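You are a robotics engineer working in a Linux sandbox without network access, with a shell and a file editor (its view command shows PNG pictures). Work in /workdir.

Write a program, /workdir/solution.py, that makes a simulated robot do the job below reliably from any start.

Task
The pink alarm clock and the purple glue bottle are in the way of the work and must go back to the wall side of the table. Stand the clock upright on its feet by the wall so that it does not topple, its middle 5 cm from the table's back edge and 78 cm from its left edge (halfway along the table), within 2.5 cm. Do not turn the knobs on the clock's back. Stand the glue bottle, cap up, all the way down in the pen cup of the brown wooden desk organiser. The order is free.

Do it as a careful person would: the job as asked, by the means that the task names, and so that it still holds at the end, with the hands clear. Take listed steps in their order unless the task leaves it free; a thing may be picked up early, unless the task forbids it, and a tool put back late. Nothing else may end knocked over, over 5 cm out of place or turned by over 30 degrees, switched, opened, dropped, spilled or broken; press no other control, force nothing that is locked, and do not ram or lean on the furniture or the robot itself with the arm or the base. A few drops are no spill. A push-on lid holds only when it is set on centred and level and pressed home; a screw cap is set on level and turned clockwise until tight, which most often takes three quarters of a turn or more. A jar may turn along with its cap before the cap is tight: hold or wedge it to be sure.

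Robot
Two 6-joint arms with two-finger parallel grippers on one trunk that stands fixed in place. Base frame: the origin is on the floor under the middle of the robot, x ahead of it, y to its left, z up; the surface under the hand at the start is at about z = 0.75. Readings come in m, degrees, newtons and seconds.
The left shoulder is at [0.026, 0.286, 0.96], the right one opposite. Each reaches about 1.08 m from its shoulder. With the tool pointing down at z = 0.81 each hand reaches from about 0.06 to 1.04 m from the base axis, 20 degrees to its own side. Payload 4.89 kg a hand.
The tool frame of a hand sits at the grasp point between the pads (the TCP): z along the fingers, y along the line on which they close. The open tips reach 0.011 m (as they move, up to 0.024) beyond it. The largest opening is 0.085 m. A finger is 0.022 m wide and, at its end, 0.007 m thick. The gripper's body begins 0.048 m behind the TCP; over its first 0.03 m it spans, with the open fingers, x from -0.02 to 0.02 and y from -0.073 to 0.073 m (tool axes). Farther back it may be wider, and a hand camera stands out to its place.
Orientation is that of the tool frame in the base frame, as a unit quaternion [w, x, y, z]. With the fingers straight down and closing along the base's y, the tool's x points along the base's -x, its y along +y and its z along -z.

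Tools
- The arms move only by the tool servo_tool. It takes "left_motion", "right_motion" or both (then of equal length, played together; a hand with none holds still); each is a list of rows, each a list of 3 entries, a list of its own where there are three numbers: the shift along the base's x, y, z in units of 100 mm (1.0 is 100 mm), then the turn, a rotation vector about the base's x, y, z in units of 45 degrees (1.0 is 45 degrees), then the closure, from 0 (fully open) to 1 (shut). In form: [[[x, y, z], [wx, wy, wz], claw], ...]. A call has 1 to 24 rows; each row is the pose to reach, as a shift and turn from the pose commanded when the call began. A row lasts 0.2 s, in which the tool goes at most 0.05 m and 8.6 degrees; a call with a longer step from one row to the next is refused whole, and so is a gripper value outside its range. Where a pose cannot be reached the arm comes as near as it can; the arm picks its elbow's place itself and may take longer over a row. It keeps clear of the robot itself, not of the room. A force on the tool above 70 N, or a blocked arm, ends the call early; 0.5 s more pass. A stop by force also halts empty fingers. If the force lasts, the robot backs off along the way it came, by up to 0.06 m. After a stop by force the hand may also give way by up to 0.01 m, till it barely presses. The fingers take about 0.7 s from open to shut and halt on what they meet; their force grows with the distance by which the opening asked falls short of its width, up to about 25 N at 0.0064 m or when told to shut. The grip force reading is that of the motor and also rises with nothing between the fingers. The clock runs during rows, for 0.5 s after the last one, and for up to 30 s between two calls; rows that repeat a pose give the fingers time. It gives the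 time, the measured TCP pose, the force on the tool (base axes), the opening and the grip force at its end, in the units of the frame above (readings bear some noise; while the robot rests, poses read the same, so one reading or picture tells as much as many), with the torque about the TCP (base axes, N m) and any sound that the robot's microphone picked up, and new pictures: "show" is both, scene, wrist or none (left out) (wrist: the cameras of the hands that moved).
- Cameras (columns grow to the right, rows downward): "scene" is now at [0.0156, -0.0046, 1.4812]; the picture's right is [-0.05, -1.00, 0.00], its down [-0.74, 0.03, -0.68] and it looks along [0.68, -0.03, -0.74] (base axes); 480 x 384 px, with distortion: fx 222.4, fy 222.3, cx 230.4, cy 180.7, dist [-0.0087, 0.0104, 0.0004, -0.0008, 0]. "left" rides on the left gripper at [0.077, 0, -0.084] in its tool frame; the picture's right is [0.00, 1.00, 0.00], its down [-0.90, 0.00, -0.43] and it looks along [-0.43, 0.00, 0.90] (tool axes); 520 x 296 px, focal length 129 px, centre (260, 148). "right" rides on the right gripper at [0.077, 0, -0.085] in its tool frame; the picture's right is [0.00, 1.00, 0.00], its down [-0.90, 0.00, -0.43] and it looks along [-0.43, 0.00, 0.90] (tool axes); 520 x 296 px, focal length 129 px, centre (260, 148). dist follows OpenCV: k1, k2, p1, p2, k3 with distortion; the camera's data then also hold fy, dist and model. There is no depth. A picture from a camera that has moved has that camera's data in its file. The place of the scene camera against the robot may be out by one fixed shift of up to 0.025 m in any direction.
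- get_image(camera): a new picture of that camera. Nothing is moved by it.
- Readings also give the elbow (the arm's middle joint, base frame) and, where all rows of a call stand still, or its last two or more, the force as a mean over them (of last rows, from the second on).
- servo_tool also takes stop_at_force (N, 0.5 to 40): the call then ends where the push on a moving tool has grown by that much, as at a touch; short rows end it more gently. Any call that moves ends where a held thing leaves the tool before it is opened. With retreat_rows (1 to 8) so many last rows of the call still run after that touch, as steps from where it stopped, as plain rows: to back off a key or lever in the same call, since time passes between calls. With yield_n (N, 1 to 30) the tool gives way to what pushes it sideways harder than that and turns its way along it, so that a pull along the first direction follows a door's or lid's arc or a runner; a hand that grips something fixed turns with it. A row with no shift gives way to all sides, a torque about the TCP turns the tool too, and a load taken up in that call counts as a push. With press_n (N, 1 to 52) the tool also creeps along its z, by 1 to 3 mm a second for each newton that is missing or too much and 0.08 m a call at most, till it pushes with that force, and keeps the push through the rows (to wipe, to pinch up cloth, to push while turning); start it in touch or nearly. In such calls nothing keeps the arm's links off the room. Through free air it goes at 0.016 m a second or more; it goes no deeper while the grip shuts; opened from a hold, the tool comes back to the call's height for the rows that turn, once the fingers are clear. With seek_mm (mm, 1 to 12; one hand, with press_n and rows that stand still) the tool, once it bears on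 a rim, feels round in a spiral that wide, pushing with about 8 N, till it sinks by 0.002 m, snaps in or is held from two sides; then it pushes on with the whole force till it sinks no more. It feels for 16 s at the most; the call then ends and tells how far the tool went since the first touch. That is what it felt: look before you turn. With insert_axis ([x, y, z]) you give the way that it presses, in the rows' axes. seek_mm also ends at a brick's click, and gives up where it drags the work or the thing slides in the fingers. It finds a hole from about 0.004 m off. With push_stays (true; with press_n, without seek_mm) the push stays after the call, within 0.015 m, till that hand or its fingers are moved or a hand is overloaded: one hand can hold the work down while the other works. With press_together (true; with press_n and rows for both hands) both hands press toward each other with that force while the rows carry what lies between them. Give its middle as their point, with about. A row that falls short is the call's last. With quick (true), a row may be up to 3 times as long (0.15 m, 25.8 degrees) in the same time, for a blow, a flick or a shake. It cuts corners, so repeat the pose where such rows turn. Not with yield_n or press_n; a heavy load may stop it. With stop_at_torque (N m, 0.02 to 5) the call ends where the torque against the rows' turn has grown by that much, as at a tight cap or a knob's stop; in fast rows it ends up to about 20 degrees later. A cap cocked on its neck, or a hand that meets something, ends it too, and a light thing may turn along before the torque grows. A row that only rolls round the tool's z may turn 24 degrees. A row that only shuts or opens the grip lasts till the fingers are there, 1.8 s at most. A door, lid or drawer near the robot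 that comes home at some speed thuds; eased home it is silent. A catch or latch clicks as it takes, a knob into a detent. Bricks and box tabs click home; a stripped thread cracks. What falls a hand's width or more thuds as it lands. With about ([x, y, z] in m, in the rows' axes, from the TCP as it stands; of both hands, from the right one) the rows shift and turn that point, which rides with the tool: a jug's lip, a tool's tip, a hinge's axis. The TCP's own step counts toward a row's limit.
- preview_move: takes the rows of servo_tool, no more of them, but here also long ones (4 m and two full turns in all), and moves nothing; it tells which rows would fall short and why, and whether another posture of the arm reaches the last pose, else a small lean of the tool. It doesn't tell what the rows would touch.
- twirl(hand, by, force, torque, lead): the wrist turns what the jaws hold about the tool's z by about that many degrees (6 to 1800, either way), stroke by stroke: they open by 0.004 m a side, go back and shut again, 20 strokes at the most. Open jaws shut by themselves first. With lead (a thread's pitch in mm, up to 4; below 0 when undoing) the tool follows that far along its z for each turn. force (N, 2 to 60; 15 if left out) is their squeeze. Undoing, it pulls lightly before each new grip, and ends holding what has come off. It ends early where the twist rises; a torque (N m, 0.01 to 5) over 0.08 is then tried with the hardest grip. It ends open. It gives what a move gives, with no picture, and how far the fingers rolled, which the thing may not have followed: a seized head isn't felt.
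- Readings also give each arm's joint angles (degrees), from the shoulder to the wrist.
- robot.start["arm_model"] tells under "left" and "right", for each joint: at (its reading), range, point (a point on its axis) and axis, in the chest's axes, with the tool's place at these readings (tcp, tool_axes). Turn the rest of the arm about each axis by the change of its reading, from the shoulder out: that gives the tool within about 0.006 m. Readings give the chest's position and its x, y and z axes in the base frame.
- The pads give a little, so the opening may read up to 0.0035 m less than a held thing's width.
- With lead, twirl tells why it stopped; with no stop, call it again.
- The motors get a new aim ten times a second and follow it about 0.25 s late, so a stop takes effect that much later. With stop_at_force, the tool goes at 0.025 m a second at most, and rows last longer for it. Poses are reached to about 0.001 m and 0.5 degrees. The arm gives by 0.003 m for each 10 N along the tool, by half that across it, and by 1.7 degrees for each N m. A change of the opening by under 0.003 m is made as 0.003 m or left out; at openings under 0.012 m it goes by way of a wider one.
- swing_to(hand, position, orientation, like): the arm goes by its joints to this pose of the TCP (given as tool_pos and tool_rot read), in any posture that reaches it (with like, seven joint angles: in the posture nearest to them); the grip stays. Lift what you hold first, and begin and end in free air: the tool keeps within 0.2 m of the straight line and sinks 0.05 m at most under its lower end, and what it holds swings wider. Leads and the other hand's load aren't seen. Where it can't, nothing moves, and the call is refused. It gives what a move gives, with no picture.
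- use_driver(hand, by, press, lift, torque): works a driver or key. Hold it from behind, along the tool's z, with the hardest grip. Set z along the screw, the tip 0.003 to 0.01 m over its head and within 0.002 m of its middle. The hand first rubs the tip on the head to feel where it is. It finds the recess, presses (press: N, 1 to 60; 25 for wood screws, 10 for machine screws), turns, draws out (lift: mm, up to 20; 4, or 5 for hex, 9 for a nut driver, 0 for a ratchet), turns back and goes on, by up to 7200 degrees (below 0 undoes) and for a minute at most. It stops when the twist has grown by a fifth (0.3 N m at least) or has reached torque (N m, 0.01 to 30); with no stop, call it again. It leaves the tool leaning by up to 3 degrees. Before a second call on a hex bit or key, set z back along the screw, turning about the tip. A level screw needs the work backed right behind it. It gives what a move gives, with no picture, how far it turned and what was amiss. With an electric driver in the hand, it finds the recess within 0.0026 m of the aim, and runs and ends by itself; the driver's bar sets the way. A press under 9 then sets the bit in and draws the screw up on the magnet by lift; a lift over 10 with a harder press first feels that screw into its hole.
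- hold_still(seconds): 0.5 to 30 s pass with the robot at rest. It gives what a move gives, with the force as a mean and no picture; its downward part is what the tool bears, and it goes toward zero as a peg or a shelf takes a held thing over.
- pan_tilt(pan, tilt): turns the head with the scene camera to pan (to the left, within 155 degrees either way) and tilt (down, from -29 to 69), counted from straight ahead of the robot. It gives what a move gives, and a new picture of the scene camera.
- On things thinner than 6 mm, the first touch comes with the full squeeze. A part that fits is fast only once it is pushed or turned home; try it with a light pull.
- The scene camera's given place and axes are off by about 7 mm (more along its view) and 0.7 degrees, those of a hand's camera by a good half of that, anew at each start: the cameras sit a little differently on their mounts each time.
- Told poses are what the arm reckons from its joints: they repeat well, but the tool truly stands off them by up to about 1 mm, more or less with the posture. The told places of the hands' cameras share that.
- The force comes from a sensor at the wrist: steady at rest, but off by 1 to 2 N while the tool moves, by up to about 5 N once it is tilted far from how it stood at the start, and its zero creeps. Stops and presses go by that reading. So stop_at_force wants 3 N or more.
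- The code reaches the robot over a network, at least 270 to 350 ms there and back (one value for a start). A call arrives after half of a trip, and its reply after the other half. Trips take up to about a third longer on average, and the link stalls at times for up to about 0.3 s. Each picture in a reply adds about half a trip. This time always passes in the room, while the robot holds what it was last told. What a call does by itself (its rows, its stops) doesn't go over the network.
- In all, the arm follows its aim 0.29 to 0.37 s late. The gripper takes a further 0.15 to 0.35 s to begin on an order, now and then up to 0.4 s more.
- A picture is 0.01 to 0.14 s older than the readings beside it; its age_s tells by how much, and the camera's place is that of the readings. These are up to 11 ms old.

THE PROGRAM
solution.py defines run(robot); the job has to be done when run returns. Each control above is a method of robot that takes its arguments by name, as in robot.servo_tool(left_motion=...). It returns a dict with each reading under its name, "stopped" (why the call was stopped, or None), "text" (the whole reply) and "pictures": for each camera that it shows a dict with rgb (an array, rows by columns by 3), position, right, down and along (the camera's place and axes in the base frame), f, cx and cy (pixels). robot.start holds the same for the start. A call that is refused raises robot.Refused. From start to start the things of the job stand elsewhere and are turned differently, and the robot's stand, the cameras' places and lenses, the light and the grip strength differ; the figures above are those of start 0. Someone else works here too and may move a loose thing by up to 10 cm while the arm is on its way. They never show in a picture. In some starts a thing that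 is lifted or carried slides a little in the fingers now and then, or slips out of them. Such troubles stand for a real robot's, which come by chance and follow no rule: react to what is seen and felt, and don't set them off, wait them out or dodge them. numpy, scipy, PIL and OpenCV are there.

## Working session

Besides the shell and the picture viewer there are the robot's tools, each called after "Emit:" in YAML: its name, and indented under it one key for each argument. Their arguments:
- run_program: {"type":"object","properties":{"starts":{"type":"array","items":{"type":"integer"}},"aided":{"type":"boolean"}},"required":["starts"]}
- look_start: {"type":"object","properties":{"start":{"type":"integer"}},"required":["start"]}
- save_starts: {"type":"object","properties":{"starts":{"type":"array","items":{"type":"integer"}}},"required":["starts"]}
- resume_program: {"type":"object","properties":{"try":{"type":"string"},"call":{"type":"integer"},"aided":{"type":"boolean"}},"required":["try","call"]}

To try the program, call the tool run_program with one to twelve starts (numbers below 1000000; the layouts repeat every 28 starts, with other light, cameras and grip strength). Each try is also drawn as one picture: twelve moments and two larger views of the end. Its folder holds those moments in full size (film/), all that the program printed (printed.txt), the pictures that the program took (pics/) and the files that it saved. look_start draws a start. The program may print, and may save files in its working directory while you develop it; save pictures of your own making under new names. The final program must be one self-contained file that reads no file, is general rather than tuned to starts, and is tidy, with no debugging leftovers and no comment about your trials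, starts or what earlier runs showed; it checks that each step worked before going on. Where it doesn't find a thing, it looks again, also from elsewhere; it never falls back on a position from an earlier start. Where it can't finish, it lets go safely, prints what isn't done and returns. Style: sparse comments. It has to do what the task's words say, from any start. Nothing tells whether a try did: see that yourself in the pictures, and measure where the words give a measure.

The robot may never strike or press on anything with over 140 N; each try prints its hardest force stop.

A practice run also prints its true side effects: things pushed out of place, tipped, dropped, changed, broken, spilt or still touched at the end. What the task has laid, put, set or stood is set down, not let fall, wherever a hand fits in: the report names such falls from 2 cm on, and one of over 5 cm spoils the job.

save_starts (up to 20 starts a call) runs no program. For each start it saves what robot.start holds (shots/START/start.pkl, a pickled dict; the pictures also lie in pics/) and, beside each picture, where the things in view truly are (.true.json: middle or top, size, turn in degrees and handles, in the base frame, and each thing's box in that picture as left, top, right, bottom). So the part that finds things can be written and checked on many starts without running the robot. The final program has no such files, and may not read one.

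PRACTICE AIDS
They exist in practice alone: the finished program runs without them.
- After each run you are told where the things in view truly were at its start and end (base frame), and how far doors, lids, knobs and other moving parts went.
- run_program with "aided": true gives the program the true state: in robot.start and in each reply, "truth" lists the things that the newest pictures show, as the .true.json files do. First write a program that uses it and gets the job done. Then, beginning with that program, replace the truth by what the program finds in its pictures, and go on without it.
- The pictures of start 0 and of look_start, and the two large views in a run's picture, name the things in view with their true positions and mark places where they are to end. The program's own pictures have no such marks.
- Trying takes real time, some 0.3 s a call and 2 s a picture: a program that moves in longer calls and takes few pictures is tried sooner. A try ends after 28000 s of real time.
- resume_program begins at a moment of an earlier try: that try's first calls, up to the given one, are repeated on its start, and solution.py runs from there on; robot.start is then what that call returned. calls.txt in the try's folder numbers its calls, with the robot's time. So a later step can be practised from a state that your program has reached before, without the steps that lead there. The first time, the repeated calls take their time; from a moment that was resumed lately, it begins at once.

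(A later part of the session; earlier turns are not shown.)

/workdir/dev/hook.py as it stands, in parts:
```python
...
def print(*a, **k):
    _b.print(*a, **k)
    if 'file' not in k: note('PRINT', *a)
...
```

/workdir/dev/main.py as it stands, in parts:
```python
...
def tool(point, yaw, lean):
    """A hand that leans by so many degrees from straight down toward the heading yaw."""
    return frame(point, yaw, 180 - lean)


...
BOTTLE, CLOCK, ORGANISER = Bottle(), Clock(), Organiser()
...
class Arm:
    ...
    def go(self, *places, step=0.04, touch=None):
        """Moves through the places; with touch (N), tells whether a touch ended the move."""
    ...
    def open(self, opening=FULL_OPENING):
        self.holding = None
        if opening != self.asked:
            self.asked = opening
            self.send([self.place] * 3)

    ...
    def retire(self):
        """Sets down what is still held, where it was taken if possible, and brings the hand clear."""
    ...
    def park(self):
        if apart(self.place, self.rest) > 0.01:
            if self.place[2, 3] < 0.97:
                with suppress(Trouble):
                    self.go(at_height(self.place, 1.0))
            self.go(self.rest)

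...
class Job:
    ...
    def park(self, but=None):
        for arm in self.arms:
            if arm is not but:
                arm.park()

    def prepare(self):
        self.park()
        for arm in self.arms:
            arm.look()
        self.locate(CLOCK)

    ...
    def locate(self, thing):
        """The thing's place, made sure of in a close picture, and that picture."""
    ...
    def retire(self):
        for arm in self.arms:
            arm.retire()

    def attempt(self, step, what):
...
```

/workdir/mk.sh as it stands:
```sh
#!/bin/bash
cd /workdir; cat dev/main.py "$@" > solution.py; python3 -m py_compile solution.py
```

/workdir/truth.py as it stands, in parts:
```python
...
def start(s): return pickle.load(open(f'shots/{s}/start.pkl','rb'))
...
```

```bash
cd /workdir && cat > dev/x_tip.py <<'E'

_job_run = _run
def _run(robot):
    job = Job(robot)
    job.prepare()
    place = job.locate(BOTTLE)[0]
    rng = np.random.default_rng(int(robot.start['pictures']['scene']['rgb'].sum()))
    p = place[:3, 3]
    a = rng.uniform(-110, 110) if p[0] < 0.36 else rng.uniform(-180, 180)
    d = np.array([np.cos(np.radians(a)), np.sin(np.radians(a)), 0])
    arm = job.arms[int(p[1] < 0.05)]
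    job.park(but=arm)
    arm.asked = 0.0
    s = p - 0.04 * d
    arm.go(tool([s[0], s[1], 1.0], 0, 0))
    arm.go(tool([s[0], s[1], 0.89], 0, 0))
    e = p + 0.045 * d
    arm.go(tool([e[0], e[1], 0.885], 0, 0), step=0.006)
    arm.go(tool([e[0], e[1], 1.0], 0, 0))
    arm.open()
    job.park()
    print('tipped toward', round(a))
    job.attempt(job.put_bottle, 'standing the glue bottle in the pen cup')
    job.retire()
E
./mk.sh dev/hook.py dev/x_tip.py
```

```text
(no output)
```

Emit:
run_program:
  starts: [0,2,9,31,32,35,36,44]
  aided: true

```text
start 0: the program ran to its end; ended at 109 s after 53 calls; force stops 0; side effects: none; picture: runs/041_start0/film.png
truly, at the start (base frame, m): alarm clock middle [0.51, -0.241, 0.821], turned -90.0 degrees; work table middle [0.648, -0.03, 0.375], turned -90.0 degrees; glue bottle middle [0.293, 0.082, 0.818], turned -15.0 degrees; organiser pen cup top [1.016, -0.284, 0.754], turned -90.0 degrees; flexible wire lead middle [0.591, -0.014, 0.754], turned 80.0 degrees; checker power switch middle [0.638, -0.447, 0.791], turned to -12.0 degrees (shut -12.0, open 12.0); stiff wire lead middle [0.79, 0.232, 0.769], turned -173.0 degrees; checker test key middle [0.638, -0.485, 0.794], slid to -0.0 (shut 0.0, open 0.003); stiff wire lead middle [0.791, 0.246, 0.765], turned 159.0 degrees; alarm switch middle [0.532, -0.236, 0.831], slid to 0.0 (shut 0.0, open 0.009); flexible wire lead middle [0.662, 0.312, 0.754], turned 26.0 degrees; stiff wire lead middle [0.745, 0.29, 0.77], turned -11.0 degrees; stiff wire lead middle [0.765, 0.271, 0.766], turned -35.0 degrees; clock time knob middle [0.533, -0.257, 0.813], turned to -0.0 degrees (shut 0.0, open 360.0); stiff wire lead middle [0.777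, 0.286, 0.772], turned -168.0 degrees; stiff wire lead middle [0.757, 0.299, 0.77], turned -167.0 degrees
truly, at the end (base frame, m): alarm clock middle [0.51, -0.241, 0.821], turned -90.0 degrees; work table middle [0.648, -0.03, 0.375], turned -90.0 degrees; glue bottle middle [1.019, -0.278, 0.822], turned -51.0 degrees; organiser pen cup top [1.016, -0.284, 0.754], turned -90.0 degrees
truly, parts that move: checker power switch turns from -12 (shut) to 12 (open) degrees: -12 at the start, -12 to -12 on the way, -12 at the end; checker test key slides from 0 (shut) to 3 (open) mm: -0 at the start, -0 to -0 on the way, -0 at the end; alarm switch slides from 0 (shut) to 9 (open) mm: 0 at the start, 0 to 0 on the way, 0 at the end; clock time knob turns from 0 (shut) to 360 (open) degrees: -0 at the start, -0 to -0 on the way, -0 at the end; clock alarm knob turns from 0 (shut) to 360 (open) degrees: -0 at the start, -0 to -0 on the way, -0 at the end; organiser upper drawer slides from 0 (shut) to 42 (open) mm: 0 at the start, 0 to 0 on the way, 0 at the end; organiser lower drawer slides from 0 (shut) to 42 (open) mm: 0 at the start, 0 to 0 on the way, 0 at the end
tipped toward 38

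start 2: the program ran to its end; ended at 146 s after 75 calls; force stops 0; side effects: none; picture: runs/041_start2/film.png
truly, at the start (base frame, m): alarm clock middle [0.46, -0.091, 0.821], turned -90.0 degrees; work table middle [0.599, 0.12, 0.375], turned -90.0 degrees; glue bottle middle [0.328, -0.082, 0.818], turned -136.0 degrees; organiser pen cup top [0.966, -0.134, 0.754], turned -90.0 degrees; checker test key middle [0.588, -0.335, 0.794], slid to -0.0 (shut 0.0, open 0.003); checker power switch middle [0.588, -0.297, 0.791], turned to -12.0 degrees (shut -12.0, open 12.0); clip checker middle [0.615, -0.335, 0.778], turned -90.0 degrees; flexible wire lead middle [0.691, -0.318, 0.754], turned 179.0 degrees; flexible wire lead middle [0.678, -0.312, 0.754], turned -178.0 degrees; flexible wire lead middle [0.704, -0.324, 0.754], turned 177.0 degrees; flexible wire lead middle [0.717, -0.33, 0.754], turned 175.0 degrees; smoky storage box middle [0.835, -0.415, 0.825], turned -90.0 degrees; flexible wire lead middle [0.73, -0.312, 0.754], turned 173.0 degrees; insulating tape roll middle [0.805, -0.407, 0.763], turned -90.0 degrees; insulating tape roll middle [0.8, -0.34, 0.763], turned -90.0 degrees; rework tray middle [0.503, -0.377, 0.763], turned -90.0 degrees
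truly, at the end (base frame, m): alarm clock middle [0.468, -0.064, 0.821], turned -92.0 degrees; work table middle [0.599, 0.12, 0.375], turned -90.0 degrees; glue bottle middle [0.968, -0.129, 0.822], turned -132.0 degrees; organiser pen cup top [0.966, -0.134, 0.754], turned -90.0 degrees
truly, parts that move: checker test key slides from 0 (shut) to 3 (open) mm: -0 at the start, -0 to -0 on the way, -0 at the end; checker power switch turns from -12 (shut) to 12 (open) degrees: -12 at the start, -12 to -12 on the way, -12 at the end; organiser upper drawer slides from 0 (shut) to 42 (open) mm: 0 at the start, 0 to 0 on the way, 0 at the end; organiser lower drawer slides from 0 (shut) to 42 (open) mm: 0 at the start, 0 to 0 on the way, 0 at the end; clock time knob turns from 0 (shut) to 360 (open) degrees: 0 at the start, 0 to 0 on the way, -0 at the end
tipped toward -39
standing the glue bottle in the pen cup: something is in the way of the fingers

start 9: the program ran to its end; ended at 108 s after 54 calls; force stops 0; side effects: none; picture: runs/041_start9/film.png
truly, at the start (base frame, m): alarm clock middle [0.46, -0.091, 0.821], turned -90.0 degrees; work table middle [0.599, 0.12, 0.375], turned -90.0 degrees; glue bottle middle [0.365, 0.145, 0.818], turned 1.0 degrees; organiser pen cup top [0.966, -0.134, 0.754], turned -90.0 degrees; checker power switch middle [0.588, -0.297, 0.791], turned to -12.0 degrees (shut -12.0, open 12.0); checker test key middle [0.588, -0.335, 0.794], slid to -0.0 (shut 0.0, open 0.003); alarm switch middle [0.482, -0.086, 0.831], slid to 0.0 (shut 0.0, open 0.009); clip checker middle [0.615, -0.335, 0.778], turned -90.0 degrees; pass tray middle [0.503, -0.197, 0.763], turned -90.0 degrees; clock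 alarm knob middle [0.483, -0.075, 0.813], turned to -0.0 degrees (shut 0.0, open 360.0); flexible wire lead middle [0.678, -0.312, 0.754], turned -178.0 degrees; rework tray middle [0.503, -0.377, 0.763], turned -90.0 degrees; flexible wire lead middle [0.691, -0.318, 0.754], turned 179.0 degrees; flexible wire lead middle [0.612, 0.462, 0.754], turned 26.0 degrees; stiff wire lead middle [0.74, 0.382, 0.769], turned -173.0 degrees; glue bottle cap middle [0.365, 0.145, 0.88], turned 1.0 degrees
truly, at the end (base frame, m): alarm clock middle [0.46, -0.091, 0.821], turned -90.0 degrees; work table middle [0.599, 0.12, 0.375], turned -90.0 degrees; glue bottle middle [0.966, -0.128, 0.822], turned 80.0 degrees; organiser pen cup top [0.966, -0.134, 0.754], turned -90.0 degrees
truly, parts that move: checker power switch turns from -12 (shut) to 12 (open) degrees: -12 at the start, -12 to -12 on the way, -12 at the end; checker test key slides from 0 (shut) to 3 (open) mm: -0 at the start, -0 to -0 on the way, -0 at the end; alarm switch slides from 0 (shut) to 9 (open) mm: 0 at the start, 0 to 0 on the way, 0 at the end; clock alarm knob turns from 0 (shut) to 360 (open) degrees: -0 at the start, -0 to -0 on the way, -0 at the end; organiser upper drawer slides from 0 (shut) to 42 (open) mm: 0 at the start, 0 to 0 on the way, 0 at the end; organiser lower drawer slides from 0 (shut) to 42 (open) mm: 0 at the start, 0 to 0 on the way, 0 at the end; clock time knob turns from 0 (shut) to 360 (open) degrees: -0 at the start, -0 to -0 on the way, -0 at the end
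tipped toward -13

start 31: the program ran to its end; ended at 107 s after 64 calls; force stops 0; side effects: none; picture: runs/041_start31/film.png
truly, at the start (base frame, m): alarm clock middle [0.46, -0.141, 0.821], turned -90.0 degrees; work table middle [0.599, 0.07, 0.375], turned -90.0 degrees; glue bottle middle [0.423, 0.136, 0.818], turned 127.0 degrees; organiser pen cup top [0.966, -0.184, 0.754], turned -90.0 degrees; checker power switch middle [0.588, -0.347, 0.791], turned to -12.0 degrees (shut -12.0, open 12.0); checker test key middle [0.588, -0.385, 0.794], slid to -0.0 (shut 0.0, open 0.003); alarm switch middle [0.483, -0.136, 0.831], slid to 0.0 (shut 0.0, open 0.009); clock time knob middle [0.483, -0.157, 0.813], turned to -0.0 degrees (shut 0.0, open 360.0); clip checker middle [0.615, -0.385, 0.778], turned -90.0 degrees; pass tray middle [0.503, -0.247, 0.763], turned -90.0 degrees; clock alarm knob middle [0.483, -0.125, 0.813], turned to -0.0 degrees (shut 0.0, open 360.0); rework tray middle [0.503, -0.427, 0.763], turned -90.0 degrees; stiff wire lead middle [0.74, 0.332, 0.769], turned -173.0 degrees; flexible wire lead middle [0.678, -0.362, 0.754], turned -178.0 degrees; stiff wire lead middle [0.741, 0.346, 0.765], turned 159.0 degrees; flexible wire lead middle [0.691, -0.368, 0.754], turned 179.0 degrees
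truly, at the end (base frame, m): alarm clock middle [0.46, -0.141, 0.821], turned -90.0 degrees; work table middle [0.599, 0.07, 0.375], turned -90.0 degrees; glue bottle middle [0.968, -0.177, 0.822], turned 55.0 degrees; organiser pen cup top [0.966, -0.184, 0.754], turned -90.0 degrees
truly, parts that move: checker power switch turns from -12 (shut) to 12 (open) degrees: -12 at the start, -12 to -12 on the way, -12 at the end; checker test key slides from 0 (shut) to 3 (open) mm: -0 at the start, -0 to -0 on the way, -0 at the end; alarm switch slides from 0 (shut) to 9 (open) mm: 0 at the start, 0 to 0 on the way, 0 at the end; clock time knob turns from 0 (shut) to 360 (open) degrees: -0 at the start, -0 to -0 on the way, -0 at the end; clock alarm knob turns from 0 (shut) to 360 (open) degrees: -0 at the start, -0 to -0 on the way, -0 at the end; organiser upper drawer slides from 0 (shut) to 42 (open) mm: 0 at the start, 0 to 0 on the way, 0 at the end; organiser lower drawer slides from 0 (shut) to 42 (open) mm: 0 at the start, 0 to 0 on the way, 0 at the end
tipped toward 26

start 32: the program ran to its end; ended at 114 s after 56 calls; force stops 0; side effects: none; picture: runs/041_start32/film.png
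truly, at the start (base frame, m): alarm clock middle [0.46, -0.091, 0.821], turned -90.0 degrees; work table middle [0.599, 0.12, 0.375], turned -90.0 degrees; glue bottle middle [0.392, 0.139, 0.818], turned -168.0 degrees; organiser pen cup top [0.966, -0.134, 0.754], turned -90.0 degrees; retainer clip middle [0.594, 0.203, 0.767], turned -91.0 degrees; glue bottle cap middle [0.392, 0.139, 0.88], turned -168.0 degrees; flexible wire lead middle [0.541, 0.136, 0.754], turned 80.0 degrees; smoky storage box middle [0.835, -0.415, 0.825], turned -90.0 degrees; checker test key middle [0.588, -0.335, 0.794], slid to -0.0 (shut 0.0, open 0.003); clip checker middle [0.615, -0.335, 0.778], turned -90.0 degrees; checker power switch middle [0.588, -0.297, 0.791], turned to -12.0 degrees (shut -12.0, open 12.0); flexible wire lead middle [0.717, -0.33, 0.754], turned 175.0 degrees; flexible wire lead middle [0.704, -0.324, 0.754], turned 177.0 degrees; flexible wire lead middle [0.691, -0.318, 0.754], turned 179.0 degrees; flexible wire lead middle [0.73, -0.312, 0.754], turned 173.0 degrees; flexible wire lead middle [0.678, -0.312, 0.754], turned -178.0 degrees
truly, at the end (base frame, m): alarm clock middle [0.46, -0.091, 0.821], turned -90.0 degrees; work table middle [0.599, 0.12, 0.375], turned -90.0 degrees; glue bottle middle [0.969, -0.128, 0.822], turned -42.0 degrees; organiser pen cup top [0.966, -0.134, 0.754], turned -90.0 degrees
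truly, parts that move: checker test key slides from 0 (shut) to 3 (open) mm: -0 at the start, -0 to -0 on the way, -0 at the end; checker power switch turns from -12 (shut) to 12 (open) degrees: -12 at the start, -12 to -12 on the way, -12 at the end; organiser upper drawer slides from 0 (shut) to 42 (open) mm: 0 at the start, 0 to 0 on the way, 0 at the end; organiser lower drawer slides from 0 (shut) to 42 (open) mm: 0 at the start, 0 to 0 on the way, 0 at the end
tipped toward -161

start 35: the program ran to its end; ended at 111 s after 53 calls; force stops 0; side effects: none; picture: runs/041_start35/film.png
truly, at the start (base frame, m): alarm clock middle [0.46, -0.041, 0.821], turned -90.0 degrees; work table middle [0.599, 0.17, 0.375], turned -90.0 degrees; glue bottle middle [0.38, 0.086, 0.818], turned -32.0 degrees; organiser pen cup top [0.966, -0.084, 0.754], turned -90.0 degrees; checker power switch middle [0.588, -0.247, 0.791], turned to -12.0 degrees (shut -12.0, open 12.0); pass tray middle [0.503, -0.147, 0.763], turned -90.0 degrees; checker test key middle [0.588, -0.285, 0.794], slid to -0.0 (shut 0.0, open 0.003); clip checker middle [0.615, -0.285, 0.778], turned -90.0 degrees; flexible wire lead middle [0.575, 0.06, 0.783], turned 122.0 degrees; glue bottle cap middle [0.38, 0.086, 0.88], turned -32.0 degrees; flexible wire lead middle [0.601, 0.06, 0.775], turned 135.0 degrees; flexible wire lead middle [0.678, -0.262, 0.754], turned -178.0 degrees; rework tray middle [0.503, -0.327, 0.763], turned -90.0 degrees; flexible wire lead middle [0.691, -0.268, 0.754], turned 179.0 degrees; flexible wire lead middle [0.541, 0.186, 0.754], turned 80.0 degrees; flexible wire lead middle [0.704, -0.274, 0.754], turned 177.0 degrees
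truly, at the end (base frame, m): alarm clock middle [0.46, -0.041, 0.821], turned -90.0 degrees; work table middle [0.599, 0.17, 0.375], turned -90.0 degrees; glue bottle middle [0.966, -0.079, 0.822], turned 138.0 degrees; organiser pen cup top [0.966, -0.084, 0.754], turned -90.0 degrees
truly, parts that move: checker power switch turns from -12 (shut) to 12 (open) degrees: -12 at the start, -12 to -12 on the way, -12 at the end; checker test key slides from 0 (shut) to 3 (open) mm: -0 at the start, -0 to -0 on the way, -0 at the end; organiser upper drawer slides from 0 (shut) to 42 (open) mm: 0 at the start, 0 to 0 on the way, 0 at the end; organiser lower drawer slides from 0 (shut) to 42 (open) mm: 0 at the start, 0 to 0 on the way, 0 at the end
tipped toward 175

start 36: the program ran to its end; ended at 112 s after 53 calls; force stops 0; side effects: none; picture: runs/041_start36/film.png
truly, at the start (base frame, m): alarm clock middle [0.46, -0.291, 0.821], turned -90.0 degrees; work table middle [0.599, -0.08, 0.375], turned -90.0 degrees; glue bottle middle [0.314, 0.107, 0.818], turned -147.0 degrees; organiser pen cup top [0.966, -0.334, 0.754], turned -90.0 degrees; checker power switch middle [0.588, -0.497, 0.791], turned to -12.0 degrees (shut -12.0, open 12.0); alarm switch middle [0.483, -0.286, 0.831], slid to 0.0 (shut 0.0, open 0.009); clock time knob middle [0.483, -0.307, 0.813], turned to -0.0 degrees (shut 0.0, open 360.0); checker test key middle [0.588, -0.535, 0.794], slid to -0.0 (shut 0.0, open 0.003); clock alarm knob middle [0.483, -0.275, 0.813], turned to -0.0 degrees (shut 0.0, open 360.0); pass tray middle [0.503, -0.397, 0.763], turned -90.0 degrees; clip checker middle [0.615, -0.535, 0.778], turned -90.0 degrees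; flexible wire lead middle [0.678, -0.512, 0.754], turned -178.0 degrees; flexible wire lead middle [0.691, -0.518, 0.754], turned 179.0 degrees; flexible wire lead middle [0.704, -0.524, 0.754], turned 177.0 degrees; flexible wire lead middle [0.575, -0.19, 0.783], turned 122.0 degrees; flexible wire lead middle [0.601, -0.19, 0.775], turned 135.0 degrees
truly, at the end (base frame, m): alarm clock middle [0.46, -0.291, 0.821], turned -90.0 degrees; work table middle [0.599, -0.08, 0.375], turned -90.0 degrees; glue bottle middle [0.968, -0.328, 0.822], turned 78.0 degrees; organiser pen cup top [0.966, -0.334, 0.754], turned -90.0 degrees
truly, parts that move: checker power switch turns from -12 (shut) to 12 (open) degrees: -12 at the start, -12 to -12 on the way, -12 at the end; alarm switch slides from 0 (shut) to 9 (open) mm: 0 at the start, 0 to 0 on the way, 0 at the end; clock time knob turns from 0 (shut) to 360 (open) degrees: -0 at the start, -0 to -0 on the way, -0 at the end; checker test key slides from 0 (shut) to 3 (open) mm: -0 at the start, -0 to -0 on the way, -0 at the end; clock alarm knob turns from 0 (shut) to 360 (open) degrees: -0 at the start, -0 to -0 on the way, -0 at the end; organiser upper drawer slides from 0 (shut) to 42 (open) mm: 0 at the start, 0 to 0 on the way, 0 at the end; organiser lower drawer slides from 0 (shut) to 42 (open) mm: 0 at the start, 0 to 0 on the way, 0 at the end
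tipped toward 109

start 44: the program ran to its end; ended at 104 s after 53 calls; force stops 0; side effects: none; picture: runs/041_start44/film.png
truly, at the start (base frame, m): alarm clock middle [0.46, -0.141, 0.821], turned -90.0 degrees; work table middle [0.599, 0.07, 0.375], turned -90.0 degrees; glue bottle middle [0.371, 0.238, 0.818], turned 19.0 degrees; organiser pen cup top [0.966, -0.184, 0.754], turned -90.0 degrees; stiff wire lead middle [0.74, 0.332, 0.769], turned -173.0 degrees; stiff wire lead middle [0.741, 0.346, 0.765], turned 159.0 degrees; alarm switch middle [0.482, -0.136, 0.831], slid to 0.0 (shut 0.0, open 0.009); stiff wire lead middle [0.715, 0.371, 0.766], turned -35.0 degrees; stiff wire lead middle [0.727, 0.386, 0.772], turned -168.0 degrees; stiff wire lead middle [0.783, 0.347, 0.764], turned 5.0 degrees; stiff wire lead middle [0.695, 0.39, 0.77], turned -11.0 degrees; stiff wire lead middle [0.707, 0.399, 0.77], turned -167.0 degrees; clock time knob middle [0.483, -0.157, 0.813], turned to -0.0 degrees (shut 0.0, open 360.0); stiff wire lead middle [0.745, 0.374, 0.761], turned 7.0 degrees; stiff wire lead middle [0.745, 0.385, 0.769], turned 171.0 degrees; stiff wire lead middle [0.714, 0.388, 0.762], turned 31.0 degrees
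truly, at the end (base frame, m): alarm clock middle [0.46, -0.141, 0.821], turned -90.0 degrees; work table middle [0.599, 0.07, 0.375], turned -90.0 degrees; glue bottle middle [0.966, -0.178, 0.822], turned 42.0 degrees; organiser pen cup top [0.966, -0.184, 0.754], turned -90.0 degrees
truly, parts that move: alarm switch slides from 0 (shut) to 9 (open) mm: 0 at the start, 0 to 0 on the way, 0 at the end; clock time knob turns from 0 (shut) to 360 (open) degrees: -0 at the start, -0 to -0 on the way, -0 at the end; clock alarm knob turns from 0 (shut) to 360 (open) degrees: -0 at the start, -0 to -0 on the way, -0 at the end; checker power switch turns from -12 (shut) to 12 (open) degrees: -12 at the start, -12 to -12 on the way, -12 at the end; checker test key slides from 0 (shut) to 3 (open) mm: -0 at the start, -0 to -0 on the way, -0 at the end; organiser upper drawer slides from 0 (shut) to 42 (open) mm: 0 at the start, 0 to 0 on the way, 0 at the end; organiser lower drawer slides from 0 (shut) to 42 (open) mm: 0 at the start, 0 to 0 on the way, 0 at the end
tipped toward -63
```

```bash
cd /workdir; wc -l dev/main.py; cat dev/main.py | sed -n 1,460p
```

```text
871 dev/main.py
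"""Stands the glue bottle in the organiser's pen cup and the alarm clock by the wall.

A place is a 4 x 4 frame in base coordinates; a thing's z is its up, its x points away from its front.
"""
from contextlib import suppress
from itertools import product

import cv2
import numpy as np
from scipy.ndimage import map_coordinates, uniform_filter
from scipy.optimize import least_squares
from scipy.spatial.transform import Rotation

TABLE_Z = 0.75
FROM_BACK, FROM_LEFT = 0.05, 0.78
FULL_OPENING = 0.085
ATTEMPTS = 15
UP = np.array([0.0, 0.0, 1.0])
SIDE = {'left': 1, 'right': -1}


class Trouble(Exception):
    pass


class OutOfReach(Trouble):
    pass


# Geometry

def unit(v):
    return v / np.linalg.norm(v, axis=-1, keepdims=True)


def frame(point=(0, 0, 0), yaw=0.0, pitch=0.0, turn=(0, 0, 0)):
    out = np.eye(4)
    out[:3, :3] = (Rotation.from_rotvec(turn) * Rotation.from_euler('ZY', [yaw, pitch], degrees=True)).as_matrix()
    out[:3, 3] = point
    return out


def tool(point, yaw, lean):
    """A hand that leans by so many degrees from straight down toward the heading yaw."""
    return frame(point, yaw, 180 - lean)


def placed(place, points):
    return np.asarray(points) @ place[:3, :3].T + place[:3, 3]


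def moved(place, by=(0, 0, 0), turn=(0, 0, 0), back=0.0):
    out = frame(turn=turn) @ place
    out[:3, 3] = place[:3, 3] + by - back * place[:3, 2]
    return out


def at_height(place, z):
    return moved(place, UP * (z - place[2, 3]))


def turned(place, yaws):
    return [moved(place, turn=UP * np.radians(yaw)) for yaw in yaws]


def change(old, new):
    return new[:3, 3] - old[:3, 3], Rotation.from_matrix(new[:3, :3] @ old[:3, :3].T).as_rotvec()


def apart(old, new):
    shift, turn = change(old, new)
    return np.linalg.norm(shift) + 0.04 * np.linalg.norm(turn)


def tilt(place):
    return np.degrees(np.arccos(np.clip(place[2, 2], -1, 1)))


def lies(place):
    return tilt(place) > 35


def heading(place):
    return np.arctan2(-place[0, 1], place[1, 1])


def lowest_tip(hand):
    return placed(hand, [[x, 0, 0.023] for x in (-0.011, 0.011)])[:, 2].min()


def lathe(profile, place=np.eye(4)):
    """Points on a round body, from (height, radius) pairs in mm."""
    t = np.linspace(0, 2 * np.pi, 36, endpoint=False)
    rings = [np.c_[r * np.cos(t), r * np.sin(t), np.full(len(t), z)] for z, r in profile]
    return placed(place, np.concatenate(rings) / 1000)


# Pictures

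def sample(image, uv):
    return map_coordinates(image, [uv[..., 1], uv[..., 0]], order=1, mode='nearest')


class Camera:
    def __init__(self, place, picture, fix=np.zeros(6)):
        self.place = place @ frame(fix[:3], turn=fix[3:6])
        self.position = self.place[:3, 3]
        self.f, self.centre = picture['f'], np.array([picture['cx'], picture['cy']]) - 0.5
        self.size = np.array(picture['rgb'].shape[1::-1])

    def project(self, points):
        q = (points - self.position) @ self.place[:3, :3]
        return q[..., :2] / np.maximum(q[..., 2:], 1e-3) * self.f + self.centre

    def on_level(self, uv, z):
        ray = self.place[:3, :3] @ np.r_[(uv - self.centre) / self.f, 1]
        return self.position + ray * (z - self.position[2]) / min(ray[2], -1e-3)

    def shows(self, uv):
        return ((uv > 2) & (uv < self.size - 3)).all(-1)


def camera_place(position, right, down, along):
    u, _, v = np.linalg.svd(np.c_[right, down, along])
    return frame(position, turn=Rotation.from_matrix(u @ v).as_rotvec())


class View(Camera):
    """A picture with its colour cast taken out; r and b are the logs of red and blue over green."""

    def __init__(self, picture, fix=np.zeros(6)):
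        super().__init__(camera_place(*(picture[k] for k in ('position', 'right', 'down', 'along'))), picture, fix)
        red, green, blue = cv2.split(cv2.GaussianBlur(picture['rgb'].astype(np.float32), (0, 0), 0.7) + 4)
        cast = np.log(red / green) + 0.55 * np.log(blue / green)
        plain = cast[(green > 50) & (np.abs(cast) < 0.2)]
        self.green = green * np.exp(np.median(plain) / 1.55 if plain.size else 0)
        self.r, self.b = np.log(red / self.green), np.log(blue / self.green)
        self.light = (red + self.green + blue) / 3
        self.pinkness = red - self.green + 0.55 * (blue - self.green)


FINGER_EDGES = np.array([
    [9.95, -49.0, 8.76, 9.86, -42.6, 8.7], [10.18, -42.03, 9.29, -11.81, -42.3, 9.17],
    [-11.51, -43.15, 8.98, -11.52, -43.11, -28.52], [11.88, -71.9, -58.14, 12.32, -73.97, -37.72],
    [10.08, -14.46, -48.71, 10.09, -6.74, -48.72], [10.14, -7.12, -48.93, 10.14, -0.12, -50.82],
    [6.99, -56.01, -28.17, 6.97, -55.78, -2.89]]).reshape(-1, 2, 3) / 1000
MOUNT = {hand: camera_place([0.0769, 0, z], [0, 1, 0], [-0.9025, 0, -0.4307], [-0.4307, 0, 0.9025])
         for hand, z in (('left', -0.0845), ('right', -0.0859))}


def calibrate(picture, hand):
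    """How the hand's camera is off its told place, from the open fingers, and the share of their edges that agree."""
    grey = cv2.GaussianBlur(picture['rgb'].astype(np.float32).mean(2), (0, 0), 0.8) + 20
    edges = np.concatenate([FINGER_EDGES, FINGER_EDGES[:, ::-1] * [1, -1, 1]])
    t = np.linspace(0.2, 0.8, 6)[:, None]
    points = (edges[:, :1] * (1 - t) + edges[:, 1:] * t).reshape(-1, 3)
    ahead = points + 1e-3 * np.repeat(edges[:, 1] - edges[:, 0], len(t), 0)

    def outline(fix):
        camera = Camera(MOUNT[hand], picture, fix)
        uv = camera.project(points)
        return uv, unit(camera.project(ahead) - uv)[:, ::-1] * [1, -1]

    def miss(fix):
        off = ((outline(fix)[0] - found) * normals).sum(1) + fix[6]
        return np.r_[off[clear] / 0.2, fix[3:6] / 0.006, fix[6] / 0.2]

    normals = outline(np.zeros(6))[1]
    shifts = np.mgrid[-14:15, -14:15, -14:15].reshape(3, -1).T / 1000
    uv = Camera(MOUNT[hand], picture).project(points - (shifts @ MOUNT[hand][:3, :3].T)[:, None])
    rise = np.log(sample(grey, uv + 2.5 * normals) / sample(grey, uv - 2.5 * normals))
    fix = np.r_[shifts[np.clip(rise, -0.2, 0.5).mean(1).argmax()], 0, 0, 0, 0]
    for reach in (4, 3, 2):
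        uv, normals = outline(fix)
        steps = np.arange(-reach, reach + 0.01, 0.25)
        line, half = uv[:, None] + normals[:, None] * steps[:, None], 0.75 * normals[:, None]
        rise = sample(grey, line + half) - sample(grey, line - half)
        weight = np.clip(rise - 0.7 * rise.max(1, keepdims=True), 0, None) + 1e-9
        found = uv + normals * (weight @ steps / weight.sum(1))[:, None]
        clear = (rise.max(1) > 6) & (uv[:, 1] < len(grey) - 4)
        fix = least_squares(miss, fix, loss='soft_l1', x_scale=[1e-3] * 6 + [0.1]).x
    return fix[:6], (np.abs(miss(fix)[:-4]) < 2.5).sum() / len(points)


def table_edge(view, axis, across, along):
    """Where, within across, the warm wood gives way to something plain along a base axis; None if nowhere."""
    u, v = np.arange(*across, 0.001), np.arange(*along, 0.002)
    grid = np.meshgrid(u, v, indexing='ij')
    uv = view.project(np.dstack([grid[axis], grid[1 - axis], np.full(grid[0].shape, TABLE_Z)]))

    def mean(values, first, last):
        return np.roll(uniform_filter(values, (last - first + 1, 5)), -(first + last) // 2, 0)

    def spread(values, first, last):
        return np.sqrt(np.abs(mean(values ** 2, first, last) - mean(values, first, last) ** 2))

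    warmth, light = sample(view.r - view.b, uv), np.log(sample(view.light, uv))
    usable = view.shows(uv) & (light > 3.8) & (np.abs(sample(view.r + 0.55 * view.b, uv)) < 0.15)
    edge = ((mean(usable * 1.0, -20, 40) > 0.99) & (mean(warmth, -20, -4) > 0.2)
            & (spread(warmth, 10, 40) < 0.035) & (spread(light, -20, 20) < 0.15))
    votes = (np.clip(mean(warmth, -12, -2) - mean(warmth, 2, 12) - 0.04, 0, 0.2) * edge).sum(1)
    votes[:20] = votes[-40:] = 0
    if votes.max() < 0.5:
        return None
    weight = np.clip(votes - 0.6 * votes.max(), 0, None) * (np.abs(u - u[votes.argmax()]) < 0.01)
    return weight @ u / weight.sum()


# Things

UPRIGHT = np.array([0.01, 0.01, 0.0005, 0.003, 0.003, 0.15])
LOOSE = np.array([0.01, 0.01, 0.005, 0.08, 0.08, 0.15])


class Thing:
    """A union of convex parts whose outline is matched to pictures."""

    face = None

    def hulls(self, view, place):
        parts = list(self.parts)
        facing = unit(view.position - place[:3, 3]) @ place[:3, 0]
        if self.face is not None and abs(facing) > 0.3:
            parts.append(self.face * [-np.sign(facing), 1, 1])
        hulls = []
        for part in parts:
            uv = view.project(placed(place, part))
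            corners = cv2.convexHull(uv.astype(np.float32), returnPoints=False)[:, 0]
            hulls.append((part[corners], uv[corners]))
        return hulls

    def outline(self, view, place):
        """Points of the thing on its outline in the view, and the outward directions there."""
        hulls, solid = self.hulls(view, place), len(self.parts)
        sides = [np.roll(uv, -1, 0) - uv + 1e-9 for _, uv in hulls]
        outward = [unit(side)[:, ::-1] * [1, -1] for side in sides]
        points, normals = [], []
        for i, (part, uv) in enumerate(hulls):
            length = np.r_[0, np.cumsum(np.linalg.norm(sides[i], axis=1))]
            along = np.linspace(0, length[-1], int(np.clip(length[-1] / 1.5, 1, 150)), endpoint=False)
            at = np.interp(along, length, np.arange(len(length)))
            k, t = at.astype(int), (at % 1)[:, None]
            here = uv[k] + sides[i][k] * t
            free = view.shows(here)
            for j in range(solid):
                if j != i < solid:
                    free &= ((here[:, None] - hulls[j][1]) * outward[j]).sum(2).max(1) > 1.5
            points.append((part[k] * (1 - t) + np.roll(part, -1, 0)[k] * t)[free])
            normals.append(outward[i][k][free] * (1 if i < solid else -1))
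        return np.concatenate(points), np.concatenate(normals)

    def edges(self, view, place, reach):
        """The outline's points that have an edge within reach pixels, with those edges."""
        points, normals = self.outline(view, place)
        uv = view.project(placed(place, points))
        steps = np.arange(-reach - 1.5, reach + 1.6, 0.25)
        line, half = uv[:, None] + normals[:, None] * steps[:, None], 0.75 * normals[:, None]
        contrast = self.contrast(view)
        fall = sample(contrast, line - half) - sample(contrast, line + half)
        inside = sample(self.colour(view) * 1.0, line - 2.5 * half) > 0.3
        peak = (fall * inside * (np.abs(steps) <= reach)).argmax(1)
        height = fall[np.arange(len(peak)), peak]
        weight = np.clip(fall - 0.6 * height[:, None], 0, None) * (np.abs(steps - steps[peak, None]) <= 1.5) + 1e-9
        found = uv + normals * (weight @ steps / weight.sum(1))[:, None]
        good = (peak > 0) & (height > 3)
        return points[good], normals[good], found[good], len(points)

    def fit(self, views, guess, slack):
        """The place near guess whose outline lies on the edges, and the share of the outline that does.

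        slack tells how far it may shift along (m) and turn about (rad) the base's axes.
        """
        def place(x):
            return moved(guess, *np.split(x * slack, 2))

        def miss(x):
            at = place(x)
            return np.concatenate([((view.project(placed(at, points)) - found) * normals).sum(1)
                                   for view, (points, normals, found, _) in zip(views, seen)])

        x = np.zeros(6)
        for reach in (6, 4, 3, 2, 1.5, 1.5):
            seen = [self.edges(view, place(x), reach) for view in views]
            for _ in range(3):
                off = miss(x)
                slope = np.array([miss(x + d) - off for d in np.eye(6) * 1e-3]) * 1e3
                weighted = slope / (1 + (off / (0.3 * reach)) ** 2)
                x = x - np.linalg.solve(weighted @ slope.T + np.eye(6), weighted @ off + x)
        close = max(1, 0.0012 * views[-1].f / np.linalg.norm(views[-1].position - guess[:3, 3]))
        return place(x), (np.abs(miss(x)) < close).sum() / max(1, sum(s[3] for s in seen))

    def cover(self, view, place, above=0.0):
        """The share of the outline, from the height above on, that has the thing's colour just inside it."""
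        points, normals = self.outline(view, place)
        points = placed(place, points)
        depth = max(1.5, 0.004 * view.f / np.linalg.norm(view.position - place[:3, 3]))
        inside = (view.project(points) - depth * normals)[points[:, 2] > above]
        return sample(self.colour(view) * 1.0, inside).sum() / max(10, len(inside))

    def slack(self, place):
        return LOOSE if lies(place) else UPRIGHT

    def pattern(self, view, place):
        """Weights that reward the thing's colour inside its outline and punish it around, and their corner."""
        hulls = [uv for _, uv in self.hulls(view, place)]
        rim = int(np.clip(np.sqrt(cv2.contourArea(hulls[0].astype(np.float32))) / 5, 3, 12))
        corner = np.floor(np.concatenate(hulls).min(0)).astype(int) - rim
        size = np.ceil(np.concatenate(hulls).max(0)).astype(int) + rim + 1 - corner
        if (size > view.size).any():
            return None, corner
        inside = np.zeros(size[::-1], np.uint8)
        for i, uv in enumerate(hulls):
            cv2.fillConvexPoly(inside, np.round((uv - corner) * 16).astype(np.int32), int(i < len(self.parts)), shift=4)
        around = cv2.dilate(inside, np.ones((2 * rim + 1,) * 2, np.uint8)) - inside
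        return np.float32(inside / max(1, inside.sum()) - around / max(1, around.sum())), corner

    def match(self, view, mask, place, roam):
        """The best score of the pattern within roam pixels of place, and where that is."""
        weights, corner = self.pattern(view, place)
        if weights is None:
            return -1.0, place
        size = np.array(weights.shape[::-1]) + 2 * roam
        window = cv2.warpAffine(mask, np.float32(np.c_[np.eye(2), roam - corner]), tuple(map(int, size)))
        _, score, _, best = cv2.minMaxLoc(cv2.matchTemplate(window, weights, cv2.TM_CCORR))
        point = view.on_level(view.project(place[:3, 3]) + best - roam, place[2, 3])
        return score, moved(place, point - place[:3, 3])

    def search(self, view, near=None):
        """The resting place that best explains a patch of the thing's colour; None if none does."""
        mask = np.float32(self.patch(view))
        _, _, stats, middles = cv2.connectedComponentsWithStats(np.uint8(mask))
        guesses = []
        for (*_, width, height, area), middle in zip(stats[1:], middles[1:]):
            point = view.on_level(middle, self.rests[0][2, 3])
            if not 0.1 < point[0] < 1.3 or (near is not None and np.linalg.norm(point - near[:3, 3]) > 0.25):
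                continue
            if area < (0.025 * view.f / np.linalg.norm(point - view.position)) ** 2:
                continue
            for rest in self.rests:
                place = moved(rest, view.on_level(middle, rest[2, 3]) - rest[:3, 3])
                place = self.match(view, mask, place, int(max(width, height) // 2 + 2))[1]
                guesses.append(self.match(view, mask, place, 3))
        guesses.sort(key=lambda guess: -guess[0])
        standing = [place for _, place in guesses if not lies(place)][:3]
        lying = [place for _, place in guesses if lies(place)][:3]
        propped = [moved(place, (view.position - place[:3, 3]) * rise / (view.position[2] - place[2, 3]))
                   for place in lying for rise in (0.015, 0.03)]
        best, best_score = None, 0.45
        for guess in standing + lying + propped:
            place, agreement = self.fit([view], guess, self.slack(guess))
            score = (self.match(view, mask, place, 0)[0] + agreement) / 2 - 0.05 * lies(guess)
            if score > best_score:
                best, best_score = place, score
        return best

    def grips(self, place):
        """Ways to take the thing; the leans from 90 degrees on serve only to shift one that lies."""
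        ways = [(lean, 0) for lean in self.leans] + [(lean, roll) for lean in (90, 125) for roll in (0, 180)]
        for spin, spin_cost in self.spins.items():
            for lean, roll in ways:
                hand, squeeze = self.hold(place, lean)
                yield Grip(place @ frame(yaw=spin), hand @ frame(yaw=roll), self.width, squeeze,
                           cost=spin_cost + min(4, abs(lean - self.leans[0]) / 8))


class Bottle(Thing):
    name = 'the glue bottle'
    width, ajar, entry_height = 0.03, 0.055, 0.155
    leans, spins = (45, 35, 55), dict.fromkeys(range(-105, 106, 15), 0)
    parts = [lathe([(-67.6, 12.8), (-65.6, 14.75), (32, 14.75), (39.3, 12.6), (46.6, 8.5)]),
             lathe([(46.6, 7.8), (63.3, 7.8), (76, 4.2)])]
    standing, lying = frame(UP * (TABLE_Z + 0.068)), frame(UP * (TABLE_Z + 0.015), 0, 90)
    rests = [standing] + turned(lying, range(0, 360, 15))

    def colour(self, view):
        return (view.r + 0.55 * view.b > 0.2) & (view.r < 0.8)

    def patch(self, view):
        mauve = np.uint8(self.colour(view) & (view.r < 0.68) & (view.b > -0.45 * view.r))
        return cv2.morphologyEx(mauve, cv2.MORPH_OPEN, np.ones((3, 3), np.uint8))

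    def contrast(self, view):
        return view.pinkness - 0.7 * view.green

    def hold(self, place, lean):
        # The tips go just past the axis, to stay clear of the pens, and far enough below the shoulder for a slide.
        tips = [0.011, 0, -0.005]
        if lean < 90:
            tips = [0.011 * (1 - np.cos(np.radians(lean))), 0, 0.0067 + 0.011 * np.sin(np.radians(lean))]
        return moved(tool(tips, 0, lean), back=0.022), self.width


class Clock(Thing):
    name = 'the alarm clock'
    width, ajar, entry_height = 0.0825, FULL_OPENING, 0.08
    leans, spins = (50, 42, 58, 34, 28, 22), {0: 0, 180: 20}
    middle = np.array([0.003, 0, 0])
    dome = [(0, 18.5), (4.7, 17.4), (8.7, 14.2), (11.8, 9.3), (13.4, 3.2)]
    parts = [lathe([(-24, 37.7), (-23.1, 39.8), (-21, 40.7), (19, 37.5), (21, 35.5)], frame(pitch=90)),
             lathe(dome, frame([-0.0011, 0.0232, 0.0359], 90, 31)),
             lathe(dome, frame([-0.0011, -0.0232, 0.0359], -90, 31))]
    face = lathe([(-21.2, 31.3)], frame(pitch=90))
    standing, lying = frame(UP * (TABLE_Z + 0.061)), frame(UP * (TABLE_Z + 0.03), 0, 90)
    rests = turned(standing, range(-90, 90, 15)) + turned(lying, range(0, 360, 15))

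    def colour(self, view):
        return (view.r > 0.5) & (view.b > 0)

    def patch(self, view):
        return self.colour(view) & (view.b > 0.16 * view.r)

    def contrast(self, view):
        return view.pinkness

    def hold(self, place, lean):
        # Standing, it is taken lightly by the bells; lying, firmly by the case. Both are far from the knobs.
        if lies(place):
            return tool([-0.006, 0, 0.003], 0, lean), self.width
        return tool([0.003 if lean > 30 else -0.003, 0, 0.019], 0, lean), 0.004


class Organiser(Thing):
    name = 'the desk organiser'
    parts = [np.array([[x, y, z] for x in (-28.5, 30) for y in (-74.8, 73.6) for z in (-46, 46.5)]) / 1000]
    rests = turned(frame(UP * (TABLE_Z + 0.046)), range(-60, 61, 15))
    cup_floor, cup_depth = np.array([0, 0.0465, -0.042]), 0.0885

    def colour(self, view):
        return (view.r > 0.25) & (view.b < -0.7 * view.r) & (view.green < 75)

    patch = colour

    def contrast(self, view):
        return -view.light


BOTTLE, CLOCK, ORGANISER = Bottle(), Clock(), Organiser()


class Grip:
    """A way to take a thing: the hand's place, and held, the thing's place in the hand."""

    def __init__(self, place, hand, width, squeeze, cost):
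        hand = place @ hand
        self.hand = moved(hand, UP * max(0, TABLE_Z + 0.003 - lowest_tip(hand)))
        self.held = np.linalg.inv(self.hand) @ place
        self.width, self.squeeze, self.route = width, squeeze, None
        self.cost = cost + 10 * abs(hand[2, 1])

    def hand_for(self, place):
        return place @ np.linalg.inv(self.held)


# Arms

class Arm:
    def __init__(self, robot, hand):
        self.robot, self.hand = robot, hand
        self.asked, self.holding, self.engaged = FULL_OPENING, None, False
        self.fix, self.fix_quality = np.zeros(6), 0.5
```

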